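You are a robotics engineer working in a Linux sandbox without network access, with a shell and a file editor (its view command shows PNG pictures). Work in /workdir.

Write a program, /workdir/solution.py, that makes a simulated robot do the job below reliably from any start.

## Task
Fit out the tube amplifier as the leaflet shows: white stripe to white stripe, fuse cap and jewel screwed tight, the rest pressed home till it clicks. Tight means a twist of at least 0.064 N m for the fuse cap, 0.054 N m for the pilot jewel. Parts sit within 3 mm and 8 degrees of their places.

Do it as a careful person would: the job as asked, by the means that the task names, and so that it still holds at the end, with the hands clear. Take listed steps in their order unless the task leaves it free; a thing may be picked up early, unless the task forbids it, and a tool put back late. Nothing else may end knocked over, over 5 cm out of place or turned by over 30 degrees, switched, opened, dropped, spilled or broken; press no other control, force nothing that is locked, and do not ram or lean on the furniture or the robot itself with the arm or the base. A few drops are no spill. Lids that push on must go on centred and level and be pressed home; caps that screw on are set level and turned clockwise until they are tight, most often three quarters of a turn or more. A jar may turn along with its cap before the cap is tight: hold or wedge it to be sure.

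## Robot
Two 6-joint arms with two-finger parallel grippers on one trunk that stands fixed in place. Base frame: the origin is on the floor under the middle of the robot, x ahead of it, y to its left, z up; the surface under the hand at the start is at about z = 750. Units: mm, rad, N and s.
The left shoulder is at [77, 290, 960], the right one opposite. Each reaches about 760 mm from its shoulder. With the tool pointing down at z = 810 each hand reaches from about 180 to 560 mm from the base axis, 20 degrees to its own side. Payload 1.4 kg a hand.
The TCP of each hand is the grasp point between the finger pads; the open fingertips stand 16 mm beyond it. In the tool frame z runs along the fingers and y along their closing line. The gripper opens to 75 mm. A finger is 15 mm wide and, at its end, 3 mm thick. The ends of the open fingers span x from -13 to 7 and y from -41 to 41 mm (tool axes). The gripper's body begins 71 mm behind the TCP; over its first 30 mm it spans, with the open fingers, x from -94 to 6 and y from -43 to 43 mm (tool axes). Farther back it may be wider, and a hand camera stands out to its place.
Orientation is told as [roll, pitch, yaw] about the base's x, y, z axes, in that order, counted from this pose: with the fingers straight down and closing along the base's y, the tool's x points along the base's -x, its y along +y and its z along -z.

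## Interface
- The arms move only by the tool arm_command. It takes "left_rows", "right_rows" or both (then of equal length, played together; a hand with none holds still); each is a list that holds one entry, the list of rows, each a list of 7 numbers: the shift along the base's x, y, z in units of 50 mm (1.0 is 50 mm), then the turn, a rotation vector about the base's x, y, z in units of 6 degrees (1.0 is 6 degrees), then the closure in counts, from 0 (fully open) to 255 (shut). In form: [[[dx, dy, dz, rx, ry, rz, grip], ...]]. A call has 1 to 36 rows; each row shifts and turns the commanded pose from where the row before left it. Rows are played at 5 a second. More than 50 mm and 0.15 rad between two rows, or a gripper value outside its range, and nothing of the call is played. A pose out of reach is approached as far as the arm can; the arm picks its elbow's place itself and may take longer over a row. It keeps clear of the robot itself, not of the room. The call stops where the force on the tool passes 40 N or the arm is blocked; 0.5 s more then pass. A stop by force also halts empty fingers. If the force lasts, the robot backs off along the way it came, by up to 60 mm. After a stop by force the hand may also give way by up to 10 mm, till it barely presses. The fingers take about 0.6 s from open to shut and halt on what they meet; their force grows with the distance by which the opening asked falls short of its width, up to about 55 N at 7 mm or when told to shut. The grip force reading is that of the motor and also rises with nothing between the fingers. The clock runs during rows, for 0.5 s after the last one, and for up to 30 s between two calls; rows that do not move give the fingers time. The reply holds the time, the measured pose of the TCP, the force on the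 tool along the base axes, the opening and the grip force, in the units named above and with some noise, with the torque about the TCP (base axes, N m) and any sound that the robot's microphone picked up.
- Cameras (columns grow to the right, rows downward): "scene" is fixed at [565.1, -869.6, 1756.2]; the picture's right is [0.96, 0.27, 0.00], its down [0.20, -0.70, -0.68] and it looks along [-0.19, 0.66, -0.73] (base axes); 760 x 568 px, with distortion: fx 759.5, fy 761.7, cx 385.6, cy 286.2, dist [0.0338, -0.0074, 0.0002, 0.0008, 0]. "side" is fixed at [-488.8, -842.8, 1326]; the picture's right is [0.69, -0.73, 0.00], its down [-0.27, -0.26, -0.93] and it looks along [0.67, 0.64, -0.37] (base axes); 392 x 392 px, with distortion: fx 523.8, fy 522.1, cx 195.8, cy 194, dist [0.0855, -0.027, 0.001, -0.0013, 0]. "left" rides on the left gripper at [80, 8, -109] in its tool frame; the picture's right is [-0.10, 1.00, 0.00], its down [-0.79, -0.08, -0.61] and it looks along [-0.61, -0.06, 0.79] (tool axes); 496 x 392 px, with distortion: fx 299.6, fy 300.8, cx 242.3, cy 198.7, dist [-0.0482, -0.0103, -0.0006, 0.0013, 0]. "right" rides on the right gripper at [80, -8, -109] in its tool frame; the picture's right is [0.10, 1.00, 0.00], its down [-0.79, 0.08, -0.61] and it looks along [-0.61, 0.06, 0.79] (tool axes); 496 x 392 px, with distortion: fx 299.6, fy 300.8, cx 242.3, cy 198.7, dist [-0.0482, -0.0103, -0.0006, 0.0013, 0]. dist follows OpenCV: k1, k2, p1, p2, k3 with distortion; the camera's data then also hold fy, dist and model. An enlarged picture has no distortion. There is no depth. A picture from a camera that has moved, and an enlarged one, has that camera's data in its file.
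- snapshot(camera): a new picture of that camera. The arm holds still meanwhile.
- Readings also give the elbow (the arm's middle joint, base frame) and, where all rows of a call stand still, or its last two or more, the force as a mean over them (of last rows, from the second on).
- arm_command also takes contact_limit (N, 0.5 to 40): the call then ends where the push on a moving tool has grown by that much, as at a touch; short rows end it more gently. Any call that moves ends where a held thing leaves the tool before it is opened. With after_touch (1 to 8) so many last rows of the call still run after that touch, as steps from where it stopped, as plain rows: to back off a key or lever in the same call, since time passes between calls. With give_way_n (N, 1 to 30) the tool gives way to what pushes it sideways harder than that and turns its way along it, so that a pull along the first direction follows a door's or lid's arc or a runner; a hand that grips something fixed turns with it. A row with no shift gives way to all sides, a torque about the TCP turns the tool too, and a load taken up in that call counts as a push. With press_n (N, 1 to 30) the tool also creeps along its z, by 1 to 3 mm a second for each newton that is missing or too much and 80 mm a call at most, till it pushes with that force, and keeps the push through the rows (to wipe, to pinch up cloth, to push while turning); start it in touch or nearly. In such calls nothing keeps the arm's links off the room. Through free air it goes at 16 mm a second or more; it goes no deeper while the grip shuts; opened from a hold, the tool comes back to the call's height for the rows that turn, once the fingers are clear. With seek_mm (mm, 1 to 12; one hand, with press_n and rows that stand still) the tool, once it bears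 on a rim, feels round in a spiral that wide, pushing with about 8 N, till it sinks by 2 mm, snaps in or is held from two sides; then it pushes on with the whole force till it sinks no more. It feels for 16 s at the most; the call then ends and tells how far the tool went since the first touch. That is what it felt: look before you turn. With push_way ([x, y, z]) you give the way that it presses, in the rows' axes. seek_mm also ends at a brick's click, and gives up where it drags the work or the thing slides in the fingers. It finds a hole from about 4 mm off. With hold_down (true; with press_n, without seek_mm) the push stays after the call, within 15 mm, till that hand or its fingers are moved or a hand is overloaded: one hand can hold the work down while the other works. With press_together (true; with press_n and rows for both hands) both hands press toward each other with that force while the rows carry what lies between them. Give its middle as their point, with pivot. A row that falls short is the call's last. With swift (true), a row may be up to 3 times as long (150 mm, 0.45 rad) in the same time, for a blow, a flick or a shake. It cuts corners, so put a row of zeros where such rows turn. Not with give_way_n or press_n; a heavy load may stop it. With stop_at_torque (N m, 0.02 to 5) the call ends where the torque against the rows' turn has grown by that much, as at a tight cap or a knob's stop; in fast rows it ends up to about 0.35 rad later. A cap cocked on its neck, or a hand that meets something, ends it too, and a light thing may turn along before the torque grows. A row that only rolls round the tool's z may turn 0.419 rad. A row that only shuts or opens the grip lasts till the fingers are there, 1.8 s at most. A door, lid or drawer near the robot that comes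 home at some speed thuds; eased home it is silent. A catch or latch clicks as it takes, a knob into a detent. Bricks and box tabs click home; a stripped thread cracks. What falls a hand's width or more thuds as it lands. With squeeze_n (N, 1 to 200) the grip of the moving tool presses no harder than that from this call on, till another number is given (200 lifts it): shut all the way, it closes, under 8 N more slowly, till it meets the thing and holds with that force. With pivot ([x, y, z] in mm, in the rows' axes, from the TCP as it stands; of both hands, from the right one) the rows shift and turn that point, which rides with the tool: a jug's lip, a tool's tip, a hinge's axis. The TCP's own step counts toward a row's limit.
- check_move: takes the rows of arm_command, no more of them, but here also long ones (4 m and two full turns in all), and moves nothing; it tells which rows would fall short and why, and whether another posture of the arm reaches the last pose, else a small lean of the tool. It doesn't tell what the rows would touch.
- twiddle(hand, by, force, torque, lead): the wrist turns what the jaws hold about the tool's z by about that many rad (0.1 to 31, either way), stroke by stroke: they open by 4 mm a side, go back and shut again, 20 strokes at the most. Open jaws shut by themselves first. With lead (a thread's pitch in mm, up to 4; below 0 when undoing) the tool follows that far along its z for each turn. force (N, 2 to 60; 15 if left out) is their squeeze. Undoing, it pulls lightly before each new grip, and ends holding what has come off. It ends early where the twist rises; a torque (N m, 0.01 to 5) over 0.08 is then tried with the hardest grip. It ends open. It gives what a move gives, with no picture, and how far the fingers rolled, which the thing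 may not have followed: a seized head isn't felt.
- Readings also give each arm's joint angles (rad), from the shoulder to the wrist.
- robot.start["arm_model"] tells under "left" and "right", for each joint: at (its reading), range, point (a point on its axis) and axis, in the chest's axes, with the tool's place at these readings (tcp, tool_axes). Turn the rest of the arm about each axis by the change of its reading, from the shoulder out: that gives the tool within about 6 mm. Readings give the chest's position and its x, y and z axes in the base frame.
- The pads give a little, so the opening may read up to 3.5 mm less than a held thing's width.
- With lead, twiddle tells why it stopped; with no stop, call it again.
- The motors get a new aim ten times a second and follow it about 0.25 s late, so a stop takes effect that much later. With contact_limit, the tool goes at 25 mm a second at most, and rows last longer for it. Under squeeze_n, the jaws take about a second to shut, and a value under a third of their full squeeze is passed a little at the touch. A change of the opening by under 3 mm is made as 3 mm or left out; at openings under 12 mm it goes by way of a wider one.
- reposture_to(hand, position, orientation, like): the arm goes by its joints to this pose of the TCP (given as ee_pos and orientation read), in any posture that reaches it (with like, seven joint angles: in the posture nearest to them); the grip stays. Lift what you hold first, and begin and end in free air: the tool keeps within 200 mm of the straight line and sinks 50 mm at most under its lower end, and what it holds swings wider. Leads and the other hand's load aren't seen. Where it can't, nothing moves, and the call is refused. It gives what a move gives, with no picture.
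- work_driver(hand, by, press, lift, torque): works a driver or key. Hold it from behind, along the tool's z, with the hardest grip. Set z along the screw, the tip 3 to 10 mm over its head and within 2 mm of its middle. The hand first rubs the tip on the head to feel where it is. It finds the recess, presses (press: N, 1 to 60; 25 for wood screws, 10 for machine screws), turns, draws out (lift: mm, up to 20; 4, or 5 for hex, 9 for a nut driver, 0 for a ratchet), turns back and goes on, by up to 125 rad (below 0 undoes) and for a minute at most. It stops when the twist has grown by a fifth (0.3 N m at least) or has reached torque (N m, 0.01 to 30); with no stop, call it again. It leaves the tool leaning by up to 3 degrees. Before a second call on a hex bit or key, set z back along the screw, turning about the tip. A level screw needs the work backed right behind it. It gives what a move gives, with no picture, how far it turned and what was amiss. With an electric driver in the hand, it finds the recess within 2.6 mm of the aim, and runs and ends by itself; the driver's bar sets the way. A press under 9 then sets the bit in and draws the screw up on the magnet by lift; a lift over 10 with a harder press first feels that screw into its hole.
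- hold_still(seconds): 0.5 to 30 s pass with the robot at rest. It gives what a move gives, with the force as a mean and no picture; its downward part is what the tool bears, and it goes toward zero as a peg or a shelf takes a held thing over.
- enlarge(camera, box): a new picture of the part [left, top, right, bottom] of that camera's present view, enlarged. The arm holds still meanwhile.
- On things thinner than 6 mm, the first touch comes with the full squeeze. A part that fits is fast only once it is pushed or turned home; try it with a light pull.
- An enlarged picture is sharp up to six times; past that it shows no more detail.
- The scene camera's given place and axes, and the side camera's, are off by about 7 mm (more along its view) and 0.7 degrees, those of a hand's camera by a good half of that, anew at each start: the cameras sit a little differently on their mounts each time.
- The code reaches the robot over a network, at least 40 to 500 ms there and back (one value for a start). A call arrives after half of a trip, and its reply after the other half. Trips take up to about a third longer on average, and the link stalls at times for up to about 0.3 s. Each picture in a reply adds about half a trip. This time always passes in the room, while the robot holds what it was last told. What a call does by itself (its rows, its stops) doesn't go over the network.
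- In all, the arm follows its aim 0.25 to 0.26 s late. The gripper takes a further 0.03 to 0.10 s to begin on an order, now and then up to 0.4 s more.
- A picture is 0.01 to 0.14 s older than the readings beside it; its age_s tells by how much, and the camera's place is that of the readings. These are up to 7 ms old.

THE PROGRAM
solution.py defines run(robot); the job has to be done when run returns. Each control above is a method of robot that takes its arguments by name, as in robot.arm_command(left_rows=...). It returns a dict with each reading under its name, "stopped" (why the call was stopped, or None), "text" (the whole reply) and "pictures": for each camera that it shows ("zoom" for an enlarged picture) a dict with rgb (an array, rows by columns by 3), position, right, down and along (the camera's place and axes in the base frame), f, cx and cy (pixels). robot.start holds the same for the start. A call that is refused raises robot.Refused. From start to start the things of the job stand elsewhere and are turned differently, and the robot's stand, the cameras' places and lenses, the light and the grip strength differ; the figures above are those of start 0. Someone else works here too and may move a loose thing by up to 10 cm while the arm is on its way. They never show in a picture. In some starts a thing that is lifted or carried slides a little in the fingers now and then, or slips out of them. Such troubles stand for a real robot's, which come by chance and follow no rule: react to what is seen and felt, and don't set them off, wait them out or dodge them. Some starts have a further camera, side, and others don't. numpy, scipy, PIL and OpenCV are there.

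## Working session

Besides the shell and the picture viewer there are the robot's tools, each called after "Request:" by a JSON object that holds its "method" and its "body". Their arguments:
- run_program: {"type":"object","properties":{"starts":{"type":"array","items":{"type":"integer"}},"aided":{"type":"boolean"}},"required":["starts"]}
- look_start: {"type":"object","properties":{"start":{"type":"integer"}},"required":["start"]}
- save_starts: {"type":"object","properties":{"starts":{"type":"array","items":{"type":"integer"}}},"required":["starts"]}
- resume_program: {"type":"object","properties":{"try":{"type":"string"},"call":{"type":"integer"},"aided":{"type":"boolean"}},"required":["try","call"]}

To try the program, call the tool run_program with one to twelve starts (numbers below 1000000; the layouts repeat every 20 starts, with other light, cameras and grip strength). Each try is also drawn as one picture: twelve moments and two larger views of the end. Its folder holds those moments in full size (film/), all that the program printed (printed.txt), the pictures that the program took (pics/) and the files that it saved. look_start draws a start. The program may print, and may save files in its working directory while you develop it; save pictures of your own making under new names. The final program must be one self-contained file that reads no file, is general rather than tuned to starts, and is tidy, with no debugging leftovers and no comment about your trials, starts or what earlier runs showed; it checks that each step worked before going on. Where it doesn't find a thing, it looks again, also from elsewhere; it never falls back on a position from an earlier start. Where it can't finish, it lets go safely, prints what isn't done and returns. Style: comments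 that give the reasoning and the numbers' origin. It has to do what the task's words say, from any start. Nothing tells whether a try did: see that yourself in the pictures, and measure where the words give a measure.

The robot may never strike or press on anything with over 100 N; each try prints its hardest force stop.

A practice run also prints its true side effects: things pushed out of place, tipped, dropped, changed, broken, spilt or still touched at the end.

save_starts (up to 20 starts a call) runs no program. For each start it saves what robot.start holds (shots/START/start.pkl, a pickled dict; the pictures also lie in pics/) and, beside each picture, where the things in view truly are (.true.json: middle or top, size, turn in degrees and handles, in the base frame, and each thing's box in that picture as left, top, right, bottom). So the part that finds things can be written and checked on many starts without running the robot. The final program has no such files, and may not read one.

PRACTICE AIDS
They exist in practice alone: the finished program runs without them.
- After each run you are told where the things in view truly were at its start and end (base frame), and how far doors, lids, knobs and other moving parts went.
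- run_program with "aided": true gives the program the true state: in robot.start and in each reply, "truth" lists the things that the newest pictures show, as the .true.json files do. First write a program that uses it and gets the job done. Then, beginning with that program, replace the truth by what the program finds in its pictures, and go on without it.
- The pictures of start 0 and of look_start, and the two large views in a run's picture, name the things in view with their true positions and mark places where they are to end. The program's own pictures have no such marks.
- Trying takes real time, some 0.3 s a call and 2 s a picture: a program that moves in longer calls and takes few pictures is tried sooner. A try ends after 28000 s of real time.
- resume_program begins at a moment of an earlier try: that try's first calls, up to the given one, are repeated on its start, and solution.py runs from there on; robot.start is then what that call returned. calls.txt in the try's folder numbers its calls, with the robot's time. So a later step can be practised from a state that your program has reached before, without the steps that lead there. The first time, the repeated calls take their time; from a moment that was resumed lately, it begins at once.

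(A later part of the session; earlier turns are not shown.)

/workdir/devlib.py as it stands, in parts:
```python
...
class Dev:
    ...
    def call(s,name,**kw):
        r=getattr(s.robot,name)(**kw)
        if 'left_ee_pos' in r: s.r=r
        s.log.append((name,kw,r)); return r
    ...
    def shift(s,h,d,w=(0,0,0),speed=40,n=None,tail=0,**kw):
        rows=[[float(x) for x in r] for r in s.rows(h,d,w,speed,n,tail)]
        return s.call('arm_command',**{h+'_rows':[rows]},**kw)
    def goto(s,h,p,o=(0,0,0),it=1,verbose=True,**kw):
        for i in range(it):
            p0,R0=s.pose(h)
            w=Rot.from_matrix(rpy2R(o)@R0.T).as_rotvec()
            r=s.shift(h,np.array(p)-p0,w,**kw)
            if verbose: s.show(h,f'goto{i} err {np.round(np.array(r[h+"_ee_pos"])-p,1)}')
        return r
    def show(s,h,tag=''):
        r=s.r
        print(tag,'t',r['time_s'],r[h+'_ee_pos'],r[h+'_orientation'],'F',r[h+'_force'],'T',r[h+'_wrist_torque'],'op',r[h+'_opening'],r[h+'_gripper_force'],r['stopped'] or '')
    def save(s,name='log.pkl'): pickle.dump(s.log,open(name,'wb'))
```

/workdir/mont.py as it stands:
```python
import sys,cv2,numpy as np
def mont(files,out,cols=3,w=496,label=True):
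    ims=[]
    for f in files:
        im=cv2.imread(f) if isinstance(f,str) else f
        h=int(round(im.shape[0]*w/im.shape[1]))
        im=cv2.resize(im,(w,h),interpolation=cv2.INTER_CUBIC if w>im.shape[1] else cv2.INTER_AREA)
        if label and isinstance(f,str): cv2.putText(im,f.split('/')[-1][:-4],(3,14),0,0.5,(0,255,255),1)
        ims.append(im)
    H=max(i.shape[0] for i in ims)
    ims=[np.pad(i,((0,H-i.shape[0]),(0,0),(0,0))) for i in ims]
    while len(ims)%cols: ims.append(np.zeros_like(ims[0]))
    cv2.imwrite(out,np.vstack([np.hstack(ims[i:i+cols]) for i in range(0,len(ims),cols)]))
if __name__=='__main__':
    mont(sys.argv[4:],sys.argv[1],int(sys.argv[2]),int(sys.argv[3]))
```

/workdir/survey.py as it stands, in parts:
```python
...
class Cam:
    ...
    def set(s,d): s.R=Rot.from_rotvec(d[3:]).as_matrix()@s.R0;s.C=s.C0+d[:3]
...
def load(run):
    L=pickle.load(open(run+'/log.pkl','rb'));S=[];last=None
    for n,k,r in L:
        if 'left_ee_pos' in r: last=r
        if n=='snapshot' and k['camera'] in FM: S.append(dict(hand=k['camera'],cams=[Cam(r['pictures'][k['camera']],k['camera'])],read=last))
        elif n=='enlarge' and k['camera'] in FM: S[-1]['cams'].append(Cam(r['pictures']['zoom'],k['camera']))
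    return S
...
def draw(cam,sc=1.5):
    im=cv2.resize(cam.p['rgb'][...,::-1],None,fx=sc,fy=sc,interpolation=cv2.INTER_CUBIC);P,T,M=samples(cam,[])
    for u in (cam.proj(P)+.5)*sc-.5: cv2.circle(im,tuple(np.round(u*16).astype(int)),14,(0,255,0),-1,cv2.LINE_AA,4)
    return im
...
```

View /workdir/tmp/a.png

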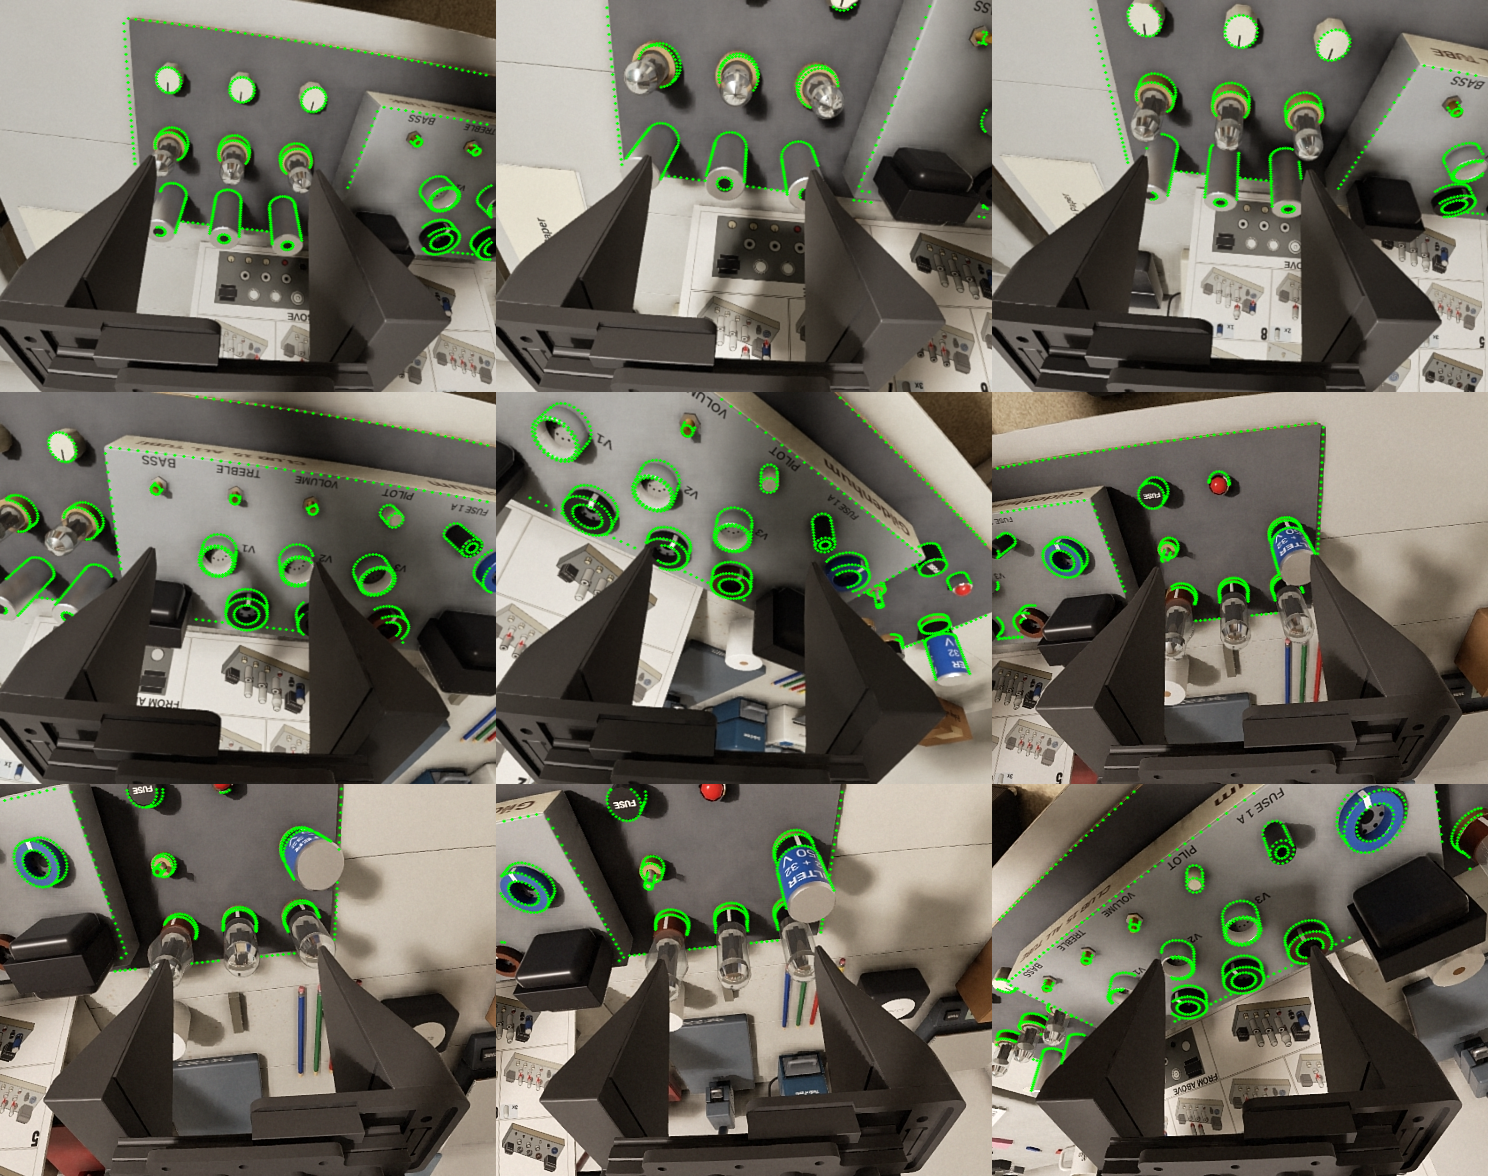

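```bash
cd /workdir; python3 - <<'EOF'
import pickle
V=pickle.load(open('tmp/V.pkl','rb'));V['x0']=314;V['zc']=806;pickle.dump(V,open('tmp/V.pkl','wb'))
EOF
time python3 survey.py "[8]*6+[6]*8+[4]*10+[3]*10" "(0,1,2,4,7,9,10,11,16)" | tail -21
```

```text
[0.23 0.23 0.32 0.29 0.37 0.43 0.49 0.44 0.35 0.25 0.39 0.29 0.27 0.28 0.42 0.38 0.33 0.33]
[0.23 0.24 0.32 0.29 0.37 0.43 0.49 0.44 0.35 0.25 0.39 0.29 0.27 0.28 0.42 0.39 0.32 0.33]
{'zm': 760.0, 'zc': 804.68, 'x0': 317.29, 'x1': 453.7, 'y0': -190.05, 'y1': 149.47, 'mx0': 287.45, 'mx1': 495.95, 'my0': -394.35, 'my1': 354.09, 'zo': 814.69, 'ro': 16.81, 'rio': 10.36, 'zn': 819.42, 'rn': 12.16, 'rin': 11.97, 'zf': 826.62, 'rf': 7.36, 'rif': 3.69, 'zp': 815.76, 'rp': 5.06, 'zs': 816.58, 'rs': 2.94, 'O1x': 436.13, 'O1y': -82.23, 'O2x': 436.12, 'O2y': -20.21, 'Rex': 436.11, 'Rey': 41.83, 'blx': 366.15, 'bly': 109.97, 'V1x': 384.14, 'V1y': -109.44, 'V2x': 384.23, 'V2y': -49.58, 'V3x': 384.32, 'V3y': 9.93, 'fux': 344.17, 'fuy': 59.97, 'pix': 336.2, 'piy': 5.89, 's1x': 338.12, 's1y': -154.06, 's2x': 338.05, 's2y': -102.16, 's3x': 338.13, 's3y': -50.22, 'rsh': 14.69, 'zsh': 823.0, 'rsht': 13.8, 'rhole': 5.68, 'rph': 15.97, 'riph': 11.5, 'zph': 772.83, 'rfh': 9.97, 'zfh': 772.56, 'roh': 16.97, 'zoh': 770.36, 'rcan': 17.66, 'zcan': 840.0, 'rcant': 16.5, 'zcb': 788.25, 'rcap': 11.73, 'zcap': 779.95, 'rob': 15.65, 'zob': 788.0, 'rkn': 10.57, 'zkn': 777.0, 'rj': 9.27, 'zj': 775.0}
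[[ 7.25  4.25  0.75 -1.29  1.98  1.45]
 [ 7.25  4.54 -0.05 -1.22  1.94  1.42]
 [ 6.56  4.02  0.11 -1.41  2.26  0.95]
 [ 6.96  1.95 -1.34 -2.25  1.33  1.18]
 [ 7.27  0.89 -3.46 -2.76  0.79  1.21]
 [ 6.43  2.56 -3.31 -2.59  1.01  1.42]
 [ 6.66 -0.37 -4.89 -3.27  0.84  0.86]
 [ 6.44 -0.14 -3.82 -3.64  0.25  0.83]
 [ 6.67 -0.31 -3.42 -3.27  1.02  1.11]
 [ 5.13  0.46  7.11  2.9   4.02 -0.02]
 [ 5.02 -2.44  6.83  2.87  4.04 -0.18]
 [ 1.41  0.7   2.64  2.75  4.31  0.68]
 [ 5.81  2.21  4.87  4.18  2.99 -0.02]
 [ 6.08  3.03  2.75  4.91  2.26 -0.11]
 [ 4.88  2.09  2.38  4.82  2.7  -0.09]
 [ 4.27  7.17 -2.59  5.28  1.79  0.5 ]
 [ 5.63  9.45  0.87  5.66  1.42  0.66]
 [ 3.78  7.16 -2.06  5.19  1.91  0.38]]
real	0m26.143s
user	0m50.968s
sys	0m0.448s
```

View /workdir/tmp/a.png

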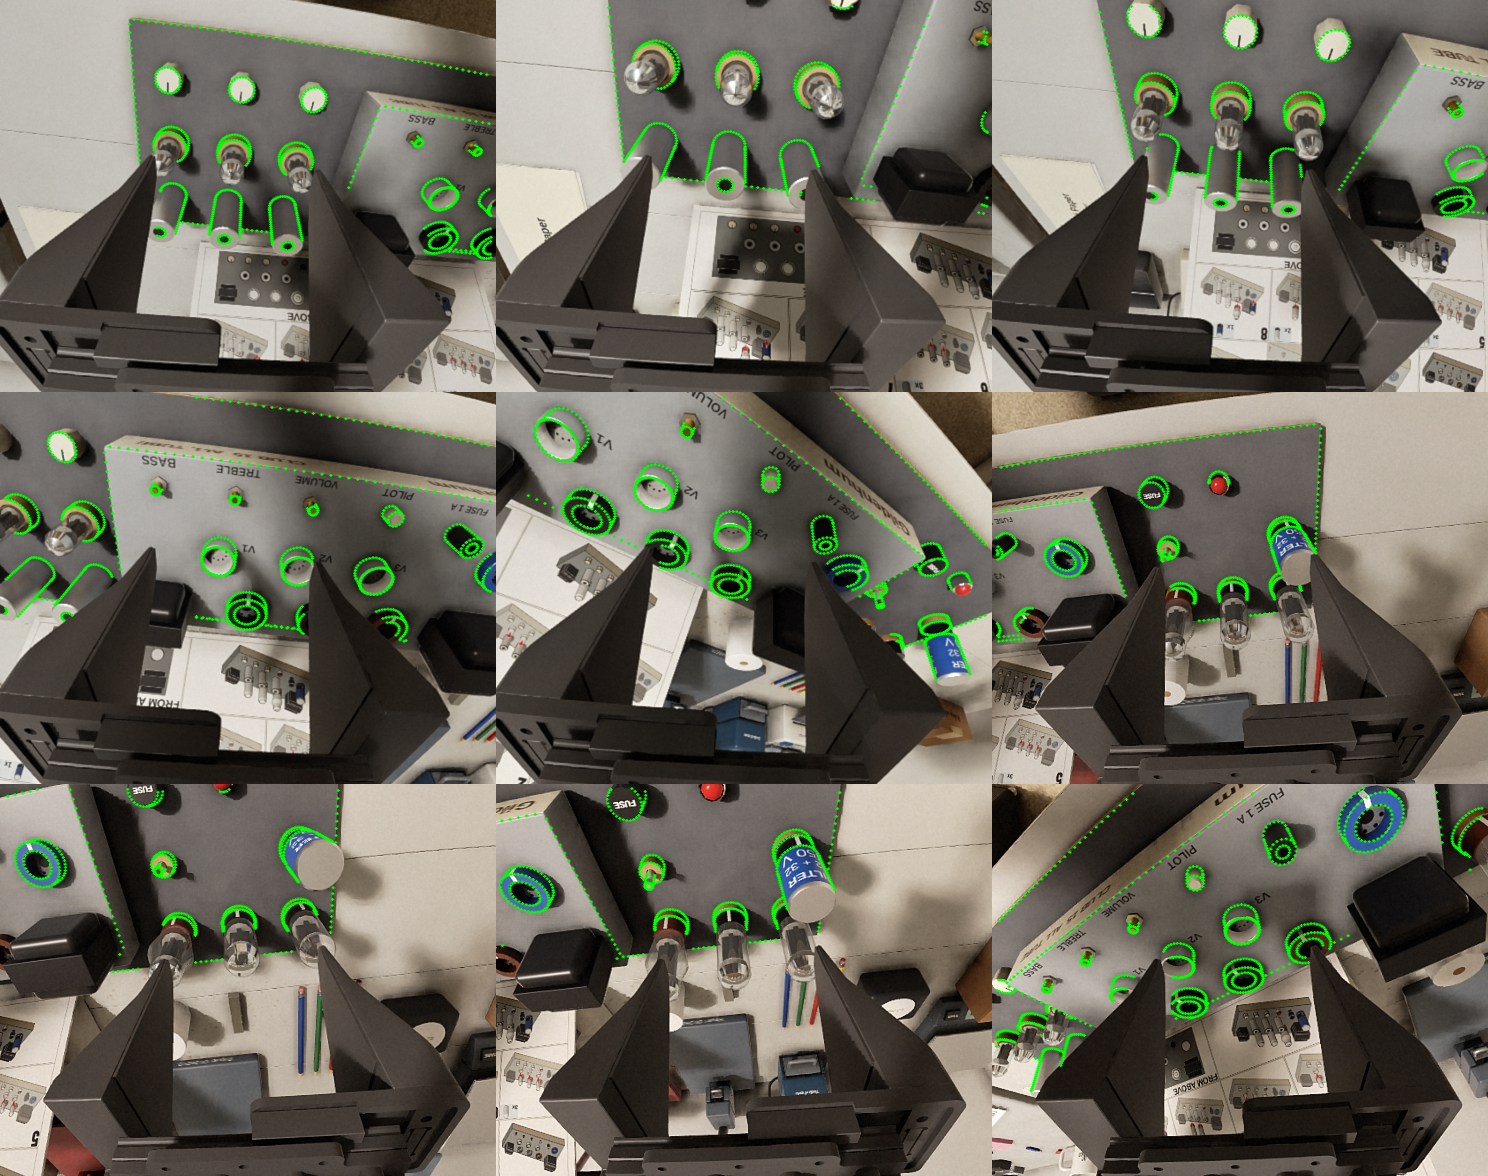

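```bash
cd /workdir; python3 - <<'EOF'
import pickle
V=pickle.load(open('tmp/V.pkl','rb'));V.update(x0=316.5,x1=461,rn=13,rin=11.6,zn=819.7,zp=818,zs=817);pickle.dump(V,open('tmp/V.pkl','wb'))
EOF
python3 survey.py "[2]*6+[1.5]*8" "(0,1,2)" | grep zm; cat > t.py <<'EOF'
from survey import *
from mont import mont
S=load('runs/005_start10');D=pickle.load(open('tmp/D.pkl','rb'))
ims=[]
for i,j in ((6,2),(17,2),(5,2),(11,2)):
    c=S[i]['cams'][j];c.set(D[i]);ims.append(draw(c,1.5))
mont(ims,'tmp/a.png',2,744)
EOF
python3 t.py
```

```text
{'zm': 760.0, 'zc': 804.89, 'x0': 317.21, 'x1': 458.98, 'y0': -189.77, 'y1': 149.48, 'mx0': 287.46, 'mx1': 495.83, 'my0': -394.27, 'my1': 354.1, 'zo': 814.72, 'ro': 16.83, 'rio': 10.37, 'zn': 818.67, 'rn': 12.78, 'rin': 11.35, 'zf': 826.58, 'rf': 7.41, 'rif': 3.67, 'zp': 815.87, 'rp': 5.04, 'zs': 816.34, 'rs': 2.94, 'O1x': 436.07, 'O1y': -82.07, 'O2x': 436.05, 'O2y': -20.09, 'Rex': 436.04, 'Rey': 41.91, 'blx': 366.14, 'bly': 109.99, 'V1x': 384.22, 'V1y': -110.04, 'V2x': 384.23, 'V2y': -50.07, 'V3x': 384.2, 'V3y': 9.94, 'fux': 344.21, 'fuy': 60.04, 'pix': 336.21, 'piy': 5.97, 's1x': 338.17, 's1y': -154.03, 's2x': 338.14, 's2y': -102.02, 's3x': 338.17, 's3y': -50.09, 'rsh': 14.7, 'zsh': 823.0, 'rsht': 13.8, 'rhole': 5.69, 'rph': 15.98, 'riph': 11.5, 'zph': 772.7, 'rfh': 9.98, 'zfh': 772.55, 'roh': 17.05, 'zoh': 770.38, 'rcan': 17.68, 'zcan': 840.0, 'rcant': 16.5, 'zcb': 788.25, 'rcap': 11.73, 'zcap': 779.96, 'rob': 15.67, 'zob': 788.0, 'rkn': 10.55, 'zkn': 777.0, 'rj': 9.39, 'zj': 775.0}
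```

View /workdir/tmp/a.png

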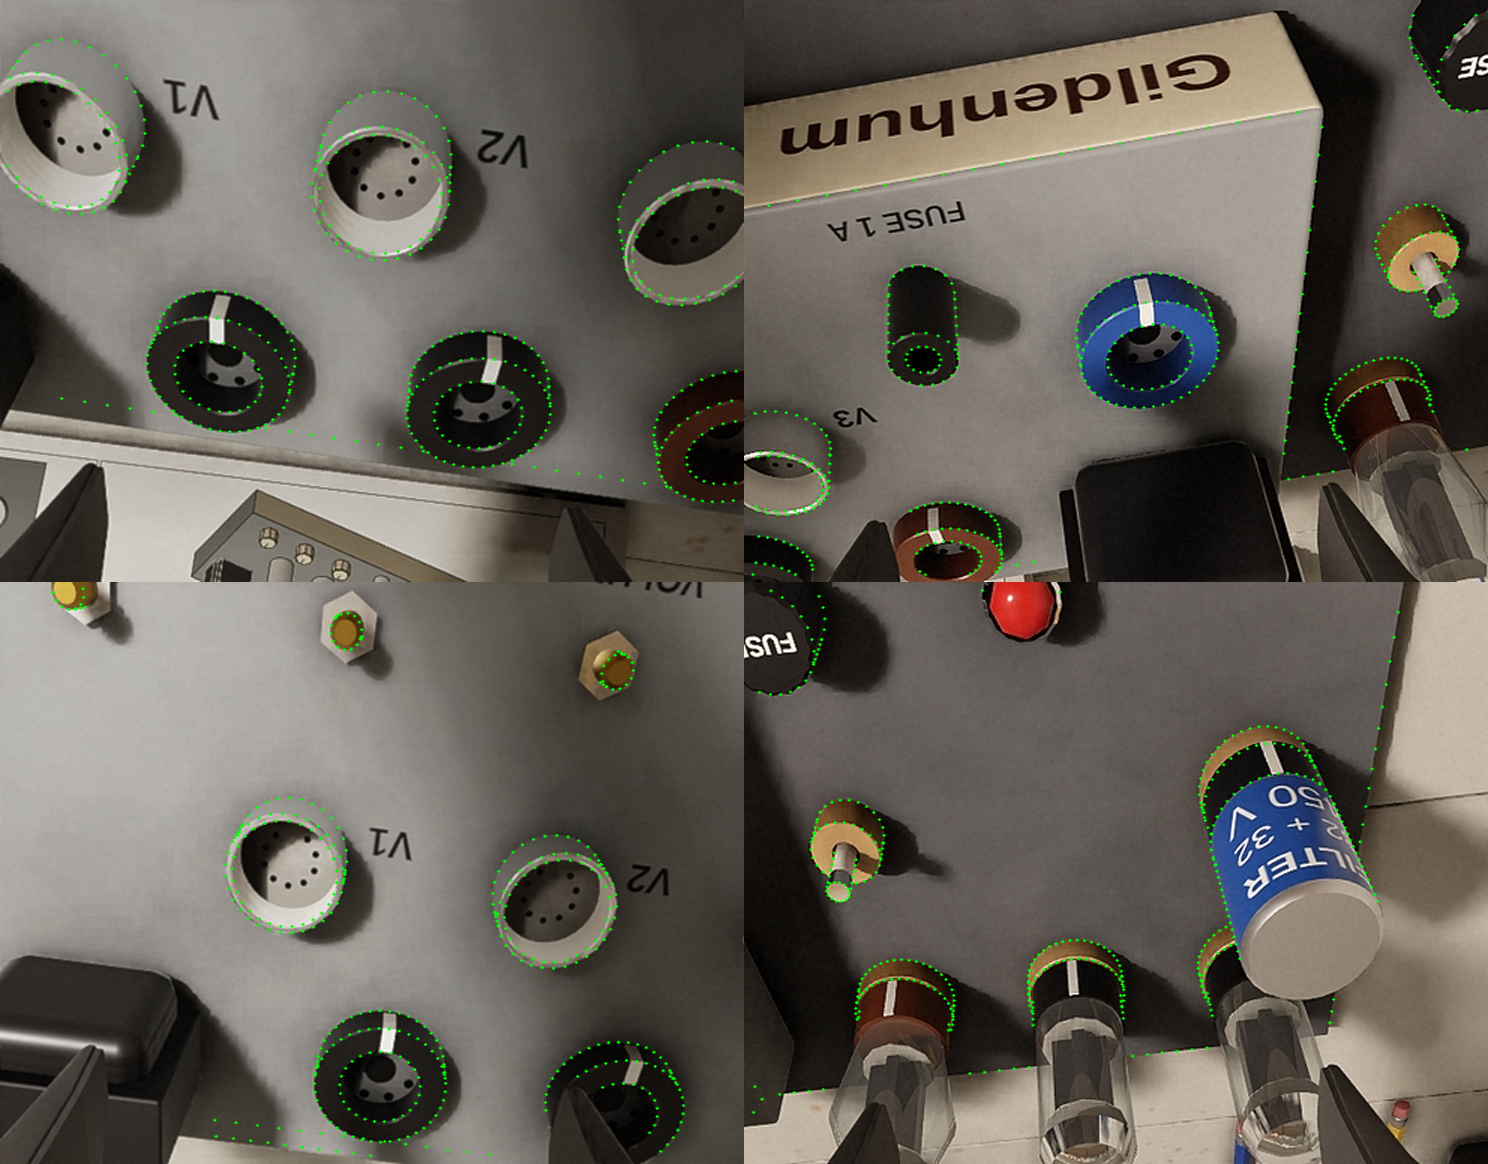

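```bash
cd /workdir
cat > exp.py <<'EOF'
def run(robot):
    d=Dev(robot)
    def zoomat(cam,P,half):
        p=robot.start['pictures'][cam];q=np.array([p['right'],p['down'],p['along']])@(np.array(P)-p['position'])
        u,v=p['f']*q[0]/q[2]+p['cx'],p['f']*q[1]/q[2]+p['cy']
        d.call('enlarge',camera=cam,box=[int(u-half*1.33),int(v-half),int(u+half*1.33),int(v+half)])
    d.goto('left',[300,330,1000])
    for o in ([0,0,0],[0,0,1.57],[0,0,-1.0]):
        d.goto('right',[350,-150,900],o)
        zoomat('scene',[370,-150,950],110)
    d.goto('right',[350,-150,950],[0,0,0])
    for h in ('right','left'):
      for g in (0,60,120,180,255):
        d.grip[h]=g; d.shift(h,[0,0,0],tail=3); d.show(h)
        d.call('snapshot',camera=h)
        d.call('enlarge',camera=h,box=[120,110,368,306])
    # left camera looks at the right hand
    d.grip['right']=120;d.grip['left']=0
    d.goto('right',[350,-100,980],[0,0,0])
    for p,o in (([300,130,960],[0,-0.9,-1.3]),([250,110,930],[0,-0.9,-0.9])):
        d.goto('left',p,o)
        d.call('snapshot',camera='left')
        d.call('enlarge',camera='left',box=[140,40,340,200])
    d.save()
EOF
cat devlib.py exp.py > solution.py
```

```text
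(no output)
```

Request:
{"method": "run_program", "body": {"starts": [10]}}

```text
start 10: the program ran to its end; ended at 59 s after 45 calls; force stops 0; side effects: none; picture: runs/006_start10/film.png
truly, at the start (base frame, mm): mains fuse middle [388.0, 195.0, 776.0], turned -90.0 degrees; fuse cap middle [328.0, 195.0, 770.0], turned -90.0 degrees; pilot jewel middle [328.0, 257.0, 770.0], turned -90.0 degrees; amplifier knob middle [328.0, -235.0, 768.0], turned -90.0 degrees; amplifier knob middle [328.0, -297.0, 768.0], turned -90.0 degrees; amplifier knob middle [328.0, -359.0, 768.0], turned -90.0 degrees; preamp tube middle [392.0, -235.0, 788.0], turned -90.0 degrees; preamp tube middle [392.0, -297.0, 788.0], turned -90.0 degrees; preamp tube middle [392.0, -359.0, 788.0], turned -90.0 degrees; tube shield middle [456.0, -235.0, 791.0], turned -90.0 degrees; tube shield middle [456.0, -297.0, 791.0], turned -90.0 degrees; tube shield middle [456.0, -359.0, 791.0], turned -90.0 degrees; rectifier tube middle [454.0, 195.0, 810.0], turned -90.0 degrees; power tube middle [454.0, 257.0, 806.0], turned -90.0 degrees; power tube middle [454.0, 319.0, 806.0], turned -90.0 degrees; filter can middle [388.0, 319.0, 800.0], turned -90.0 degrees
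truly, at the end (base frame, mm): mains fuse middle [388.0, 195.0, 776.0], turned -90.0 degrees; fuse cap middle [328.0, 195.0, 770.0], turned -90.0 degrees; pilot jewel middle [328.0, 257.0, 770.0], turned -90.0 degrees; amplifier knob middle [328.0, -235.0, 768.0], turned -90.0 degrees; amplifier knob middle [328.0, -297.0, 768.0], turned -90.0 degrees; amplifier knob middle [328.0, -359.0, 768.0], turned -90.0 degrees; preamp tube middle [392.0, -235.0, 788.0], turned -90.0 degrees; preamp tube middle [392.0, -297.0, 788.0], turned -90.0 degrees; preamp tube middle [392.0, -359.0, 788.0], turned -90.0 degrees; tube shield middle [456.0, -235.0, 791.0], turned -90.0 degrees; tube shield middle [456.0, -297.0, 791.0], turned -90.0 degrees; tube shield middle [456.0, -359.0, 791.0], turned -90.0 degrees; rectifier tube middle [454.0, 195.0, 810.0], turned -90.0 degrees; power tube middle [454.0, 257.0, 806.0], turned -90.0 degrees; power tube middle [454.0, 319.0, 806.0], turned -90.0 degrees; filter can middle [388.0, 319.0, 800.0], turned -90.0 degrees
goto0 err [ 0.7 -0.3  0.9] t 1.7 [300.7, 329.7, 1000.9] [0.005, 0.002, -0.002] F [-0.9, -0.8, 1.0] T [-0.01, 0.08, 0.06] op 74.9 0.1 
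goto0 err [-2.2  1.6  2.2] t 3.3 [347.8, -148.4, 902.2] [0.002, 0.002, 0.002] F [-4.9, -2.2, -1.7] T [0.03, 0.06, -0.01] op 74.9 0.1 
goto0 err [ 2.7 -1.6 -4.6] t 7.7 [352.7, -151.6, 895.4] [0.002, 0.004, 1.562] F [3.6, 0.6, 0.3] T [-0.02, 0.02, -0.01] op 74.9 0.1 
goto0 err [0.4 1.8 0.3] t 13.8 [350.4, -148.2, 900.3] [-0.009, -0.005, -0.981] F [2.1, 1.7, 0.7] T [-0.04, 0.0, 0.04] op 74.9 0.1 
goto0 err [ 1.6 -1.7  1. ] t 17.4 [351.6, -151.7, 951.0] [0.007, -0.005, -0.02] F [-5.0, -2.0, -0.9] T [0.01, -0.06, -0.06] op 74.9 0.1 
 t 19.2 [351.2, -151.5, 951.2] [0.007, -0.005, -0.019] F [-2.6, -0.6, -0.8] T [0.0, 0.01, 0.01] op 74.9 0.0 
 t 22.5 [351.4, -151.4, 951.2] [0.007, -0.007, -0.016] F [-1.5, -0.8, -0.9] T [-0.01, -0.03, -0.04] op 57.0 0.0 
 t 25.7 [351.0, -151.5, 951.5] [0.009, -0.003, -0.016] F [0.1, 0.5, 0.6] T [0.01, 0.0, -0.02] op 40.0 0.1 
 t 29.0 [350.9, -151.3, 951.5] [0.009, -0.003, -0.016] F [-0.7, -0.1, -0.2] T [0.0, -0.01, -0.04] op 22.1 0.1 
 t 32.3 [351.1, -151.5, 951.5] [0.009, -0.004, -0.012] F [0.5, -0.2, 0.7] T [0.04, 0.02, -0.04] op 0.0 43.4 
 t 35.4 [299.5, 330.0, 1000.7] [0.005, 0.004, 0.002] F [1.2, -0.1, 0.8] T [0.03, 0.03, -0.01] op 74.9 0.1 
 t 38.8 [299.4, 330.0, 1000.6] [0.005, 0.004, 0.0] F [-0.5, -0.1, -0.3] T [0.04, 0.01, 0.01] op 57.0 0.1 
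 t 42.0 [299.4, 329.8, 1000.5] [-0.002, 0.003, 0.0] F [-0.2, -0.4, -0.4] T [0.0, 0.02, -0.01] op 40.0 0.0 
 t 45.3 [299.4, 329.6, 1000.5] [-0.002, 0.003, 0.0] F [0.1, -0.2, -0.8] T [0.01, -0.02, 0.02] op 22.1 0.1 
 t 48.5 [299.4, 329.5, 1000.5] [-0.002, 0.003, 0.0] F [0.1, -0.9, 0.1] T [0.0, -0.01, 0.01] op 0.0 43.3 
goto0 err [-1.  -0.9 -0.4] t 51.3 [349.0, -100.9, 979.6] [0.005, -0.002, -0.004] F [-5.2, -3.2, -3.3] T [0.0, -0.07, 0.03] op 40.0 0.1 
goto0 err [0.  2.6 2.3] t 54.8 [300.0, 132.6, 962.3] [0.0, -0.897, -1.292] F [-2.1, 0.7, -2.1] T [0.04, 0.02, 0.09] op 74.6 0.0 
goto0 err [ 1.6  0.6 -1.7] t 57.8 [251.6, 110.6, 928.3] [-0.007, -0.901, -0.901] F [2.4, -0.3, 2.1] T [0.09, 0.08, -0.05] op 74.6 0.2
```

```bash
cd /workdir; F=($(ls runs/006_start10/pics/*.png | tail -n +5)); echo ${#F[@]}; python3 mont.py tmp/a.png 3 500 ${F[0]} ${F[1]} ${F[2]} ${F[4]} ${F[8]} ${F[12]} ${F[23]} ${F[24]} ${F[26]}
```

```text
27
```

View /workdir/tmp/a.png

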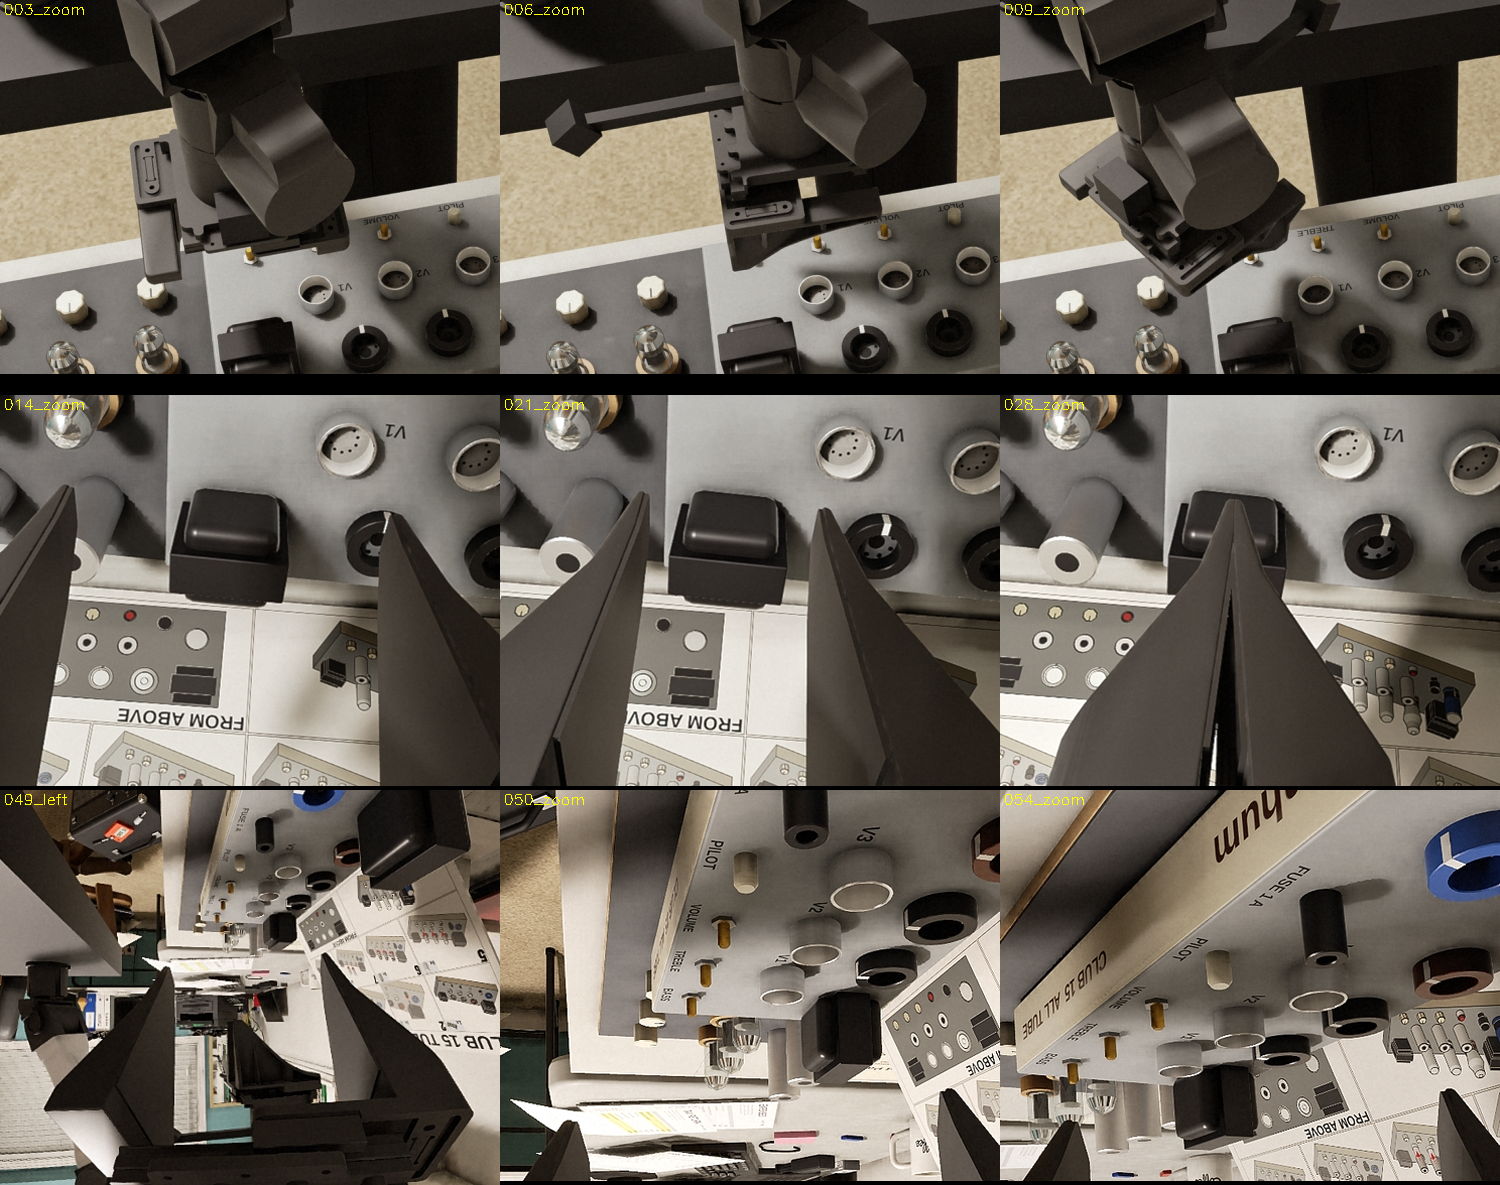

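```bash
cd /workdir; cat > exp.py <<'EOF'
def run(robot):
    d=Dev(robot)
    def zoomat(cam,P,half):
        p=d.call('snapshot',camera=cam)['pictures'][cam];q=np.array([p['right'],p['down'],p['along']])@(np.array(P)-p['position'])
        u,v=p['f']*q[0]/q[2]+p['cx'],p['f']*q[1]/q[2]+p['cy']
        d.call('enlarge',camera=cam,box=[int(u-half*1.265),int(v-half),int(u+half*1.265),int(v+half)])
    d.grip['right']=120;d.grip['left']=0
    d.goto('left',[330,200,960],[0,-0.6,-1.3])
    d.goto('right',[320,-100,900],[0,0,0])
    d.goto('left',[335,30,915],[0,-0.9,-1.57])
    zoomat('left',[340,-100,930],70)
    zoomat('left',[325,-100,905],35)
    d.goto('left',[335,120,915],[0,-0.9,-1.57])
    d.goto('right',[320,-100,900],[0,0,1.2])
    d.goto('left',[320,60,915],[0,-0.9,-1.57])
    zoomat('left',[320,-100,930],70)
    zoomat('left',[320,-100,905],35)
    d.save()
EOF
cat devlib.py exp.py > solution.py
```

```text
(no output)
```

Request:
{"method": "run_program", "body": {"starts": [10]}}

```text
start 10: the program ran to its end; ended at 18 s after 14 calls; force stops 0; side effects: none; picture: runs/007_start10/film.png
truly, at the start (base frame, mm): mains fuse middle [388.0, 195.0, 776.0], turned -90.0 degrees; fuse cap middle [328.0, 195.0, 770.0], turned -90.0 degrees; pilot jewel middle [328.0, 257.0, 770.0], turned -90.0 degrees; amplifier knob middle [328.0, -235.0, 768.0], turned -90.0 degrees; amplifier knob middle [328.0, -297.0, 768.0], turned -90.0 degrees; amplifier knob middle [328.0, -359.0, 768.0], turned -90.0 degrees; preamp tube middle [392.0, -235.0, 788.0], turned -90.0 degrees; preamp tube middle [392.0, -297.0, 788.0], turned -90.0 degrees; preamp tube middle [392.0, -359.0, 788.0], turned -90.0 degrees; tube shield middle [456.0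, -235.0, 791.0], turned -90.0 degrees; tube shield middle [456.0, -297.0, 791.0], turned -90.0 degrees; tube shield middle [456.0, -359.0, 791.0], turned -90.0 degrees; rectifier tube middle [454.0, 195.0, 810.0], turned -90.0 degrees; power tube middle [454.0, 257.0, 806.0], turned -90.0 degrees; power tube middle [454.0, 319.0, 806.0], turned -90.0 degrees; filter can middle [388.0, 319.0, 800.0], turned -90.0 degrees
truly, at the end (base frame, mm): mains fuse middle [388.0, 195.0, 776.0], turned -90.0 degrees; fuse cap middle [328.0, 195.0, 770.0], turned -90.0 degrees; pilot jewel middle [328.0, 257.0, 770.0], turned -90.0 degrees; amplifier knob middle [328.0, -235.0, 768.0], turned -90.0 degrees; amplifier knob middle [328.0, -297.0, 768.0], turned -90.0 degrees; amplifier knob middle [328.0, -359.0, 768.0], turned -90.0 degrees; preamp tube middle [392.0, -235.0, 788.0], turned -90.0 degrees; preamp tube middle [392.0, -297.0, 788.0], turned -90.0 degrees; preamp tube middle [392.0, -359.0, 788.0], turned -90.0 degrees; tube shield middle [456.0, -235.0, 791.0], turned -90.0 degrees; tube shield middle [456.0, -297.0, 791.0], turned -90.0 degrees; tube shield middle [456.0, -359.0, 791.0], turned -90.0 degrees; rectifier tube middle [454.0, 195.0, 810.0], turned -90.0 degrees; power tube middle [454.0, 257.0, 806.0], turned -90.0 degrees; power tube middle [454.0, 319.0, 806.0], turned -90.0 degrees; filter can middle [388.0, 319.0, 800.0], turned -90.0 degrees
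goto0 err [-0.2  1.5  0.5] t 3.1 [329.8, 201.5, 960.5] [-0.004, -0.592, -1.29] F [0.6, -1.3, 1.7] T [0.05, 0.09, 0.06] op 74.9 0.1 
goto0 err [0.4 0.3 2.7] t 4.7 [320.4, -99.7, 902.7] [0.009, -0.007, 0.0] F [0.2, -0.8, 1.6] T [-0.04, 0.08, 0.04] op 40.0 0.0 
goto0 err [-0.5  2.3  0.4] t 6.6 [334.5, 32.3, 915.4] [0.005, -0.897, -1.567] F [1.7, -0.2, -0.7] T [0.07, 0.0, -0.06] op 74.9 0.0 
goto0 err [ 1.5 -4.  -0.5] t 10.8 [336.5, 116.0, 914.5] [0.005, -0.902, -1.576] F [1.4, -2.0, -1.6] T [0.04, -0.01, 0.03] op 74.9 0.2 
goto0 err [ 1.  -0.8 -3.6] t 14.1 [321.0, -100.8, 896.4] [-0.002, 0.012, 1.196] F [3.8, 3.1, 0.5] T [0.03, 0.1, -0.07] op 40.0 0.0 
goto0 err [0.  0.5 1. ] t 15.4 [320.0, 60.5, 916.0] [-0.003, -0.906, -1.571] F [-0.7, 1.7, 1.0] T [0.04, 0.03, -0.04] op 74.9 0.1
```

```bash
cd /workdir; R=$(ls -d runs/* | tail -1); python3 mont.py tmp/a.png 2 744 $(ls $R/pics/*zoom.png)
```

```text
(no output)
```

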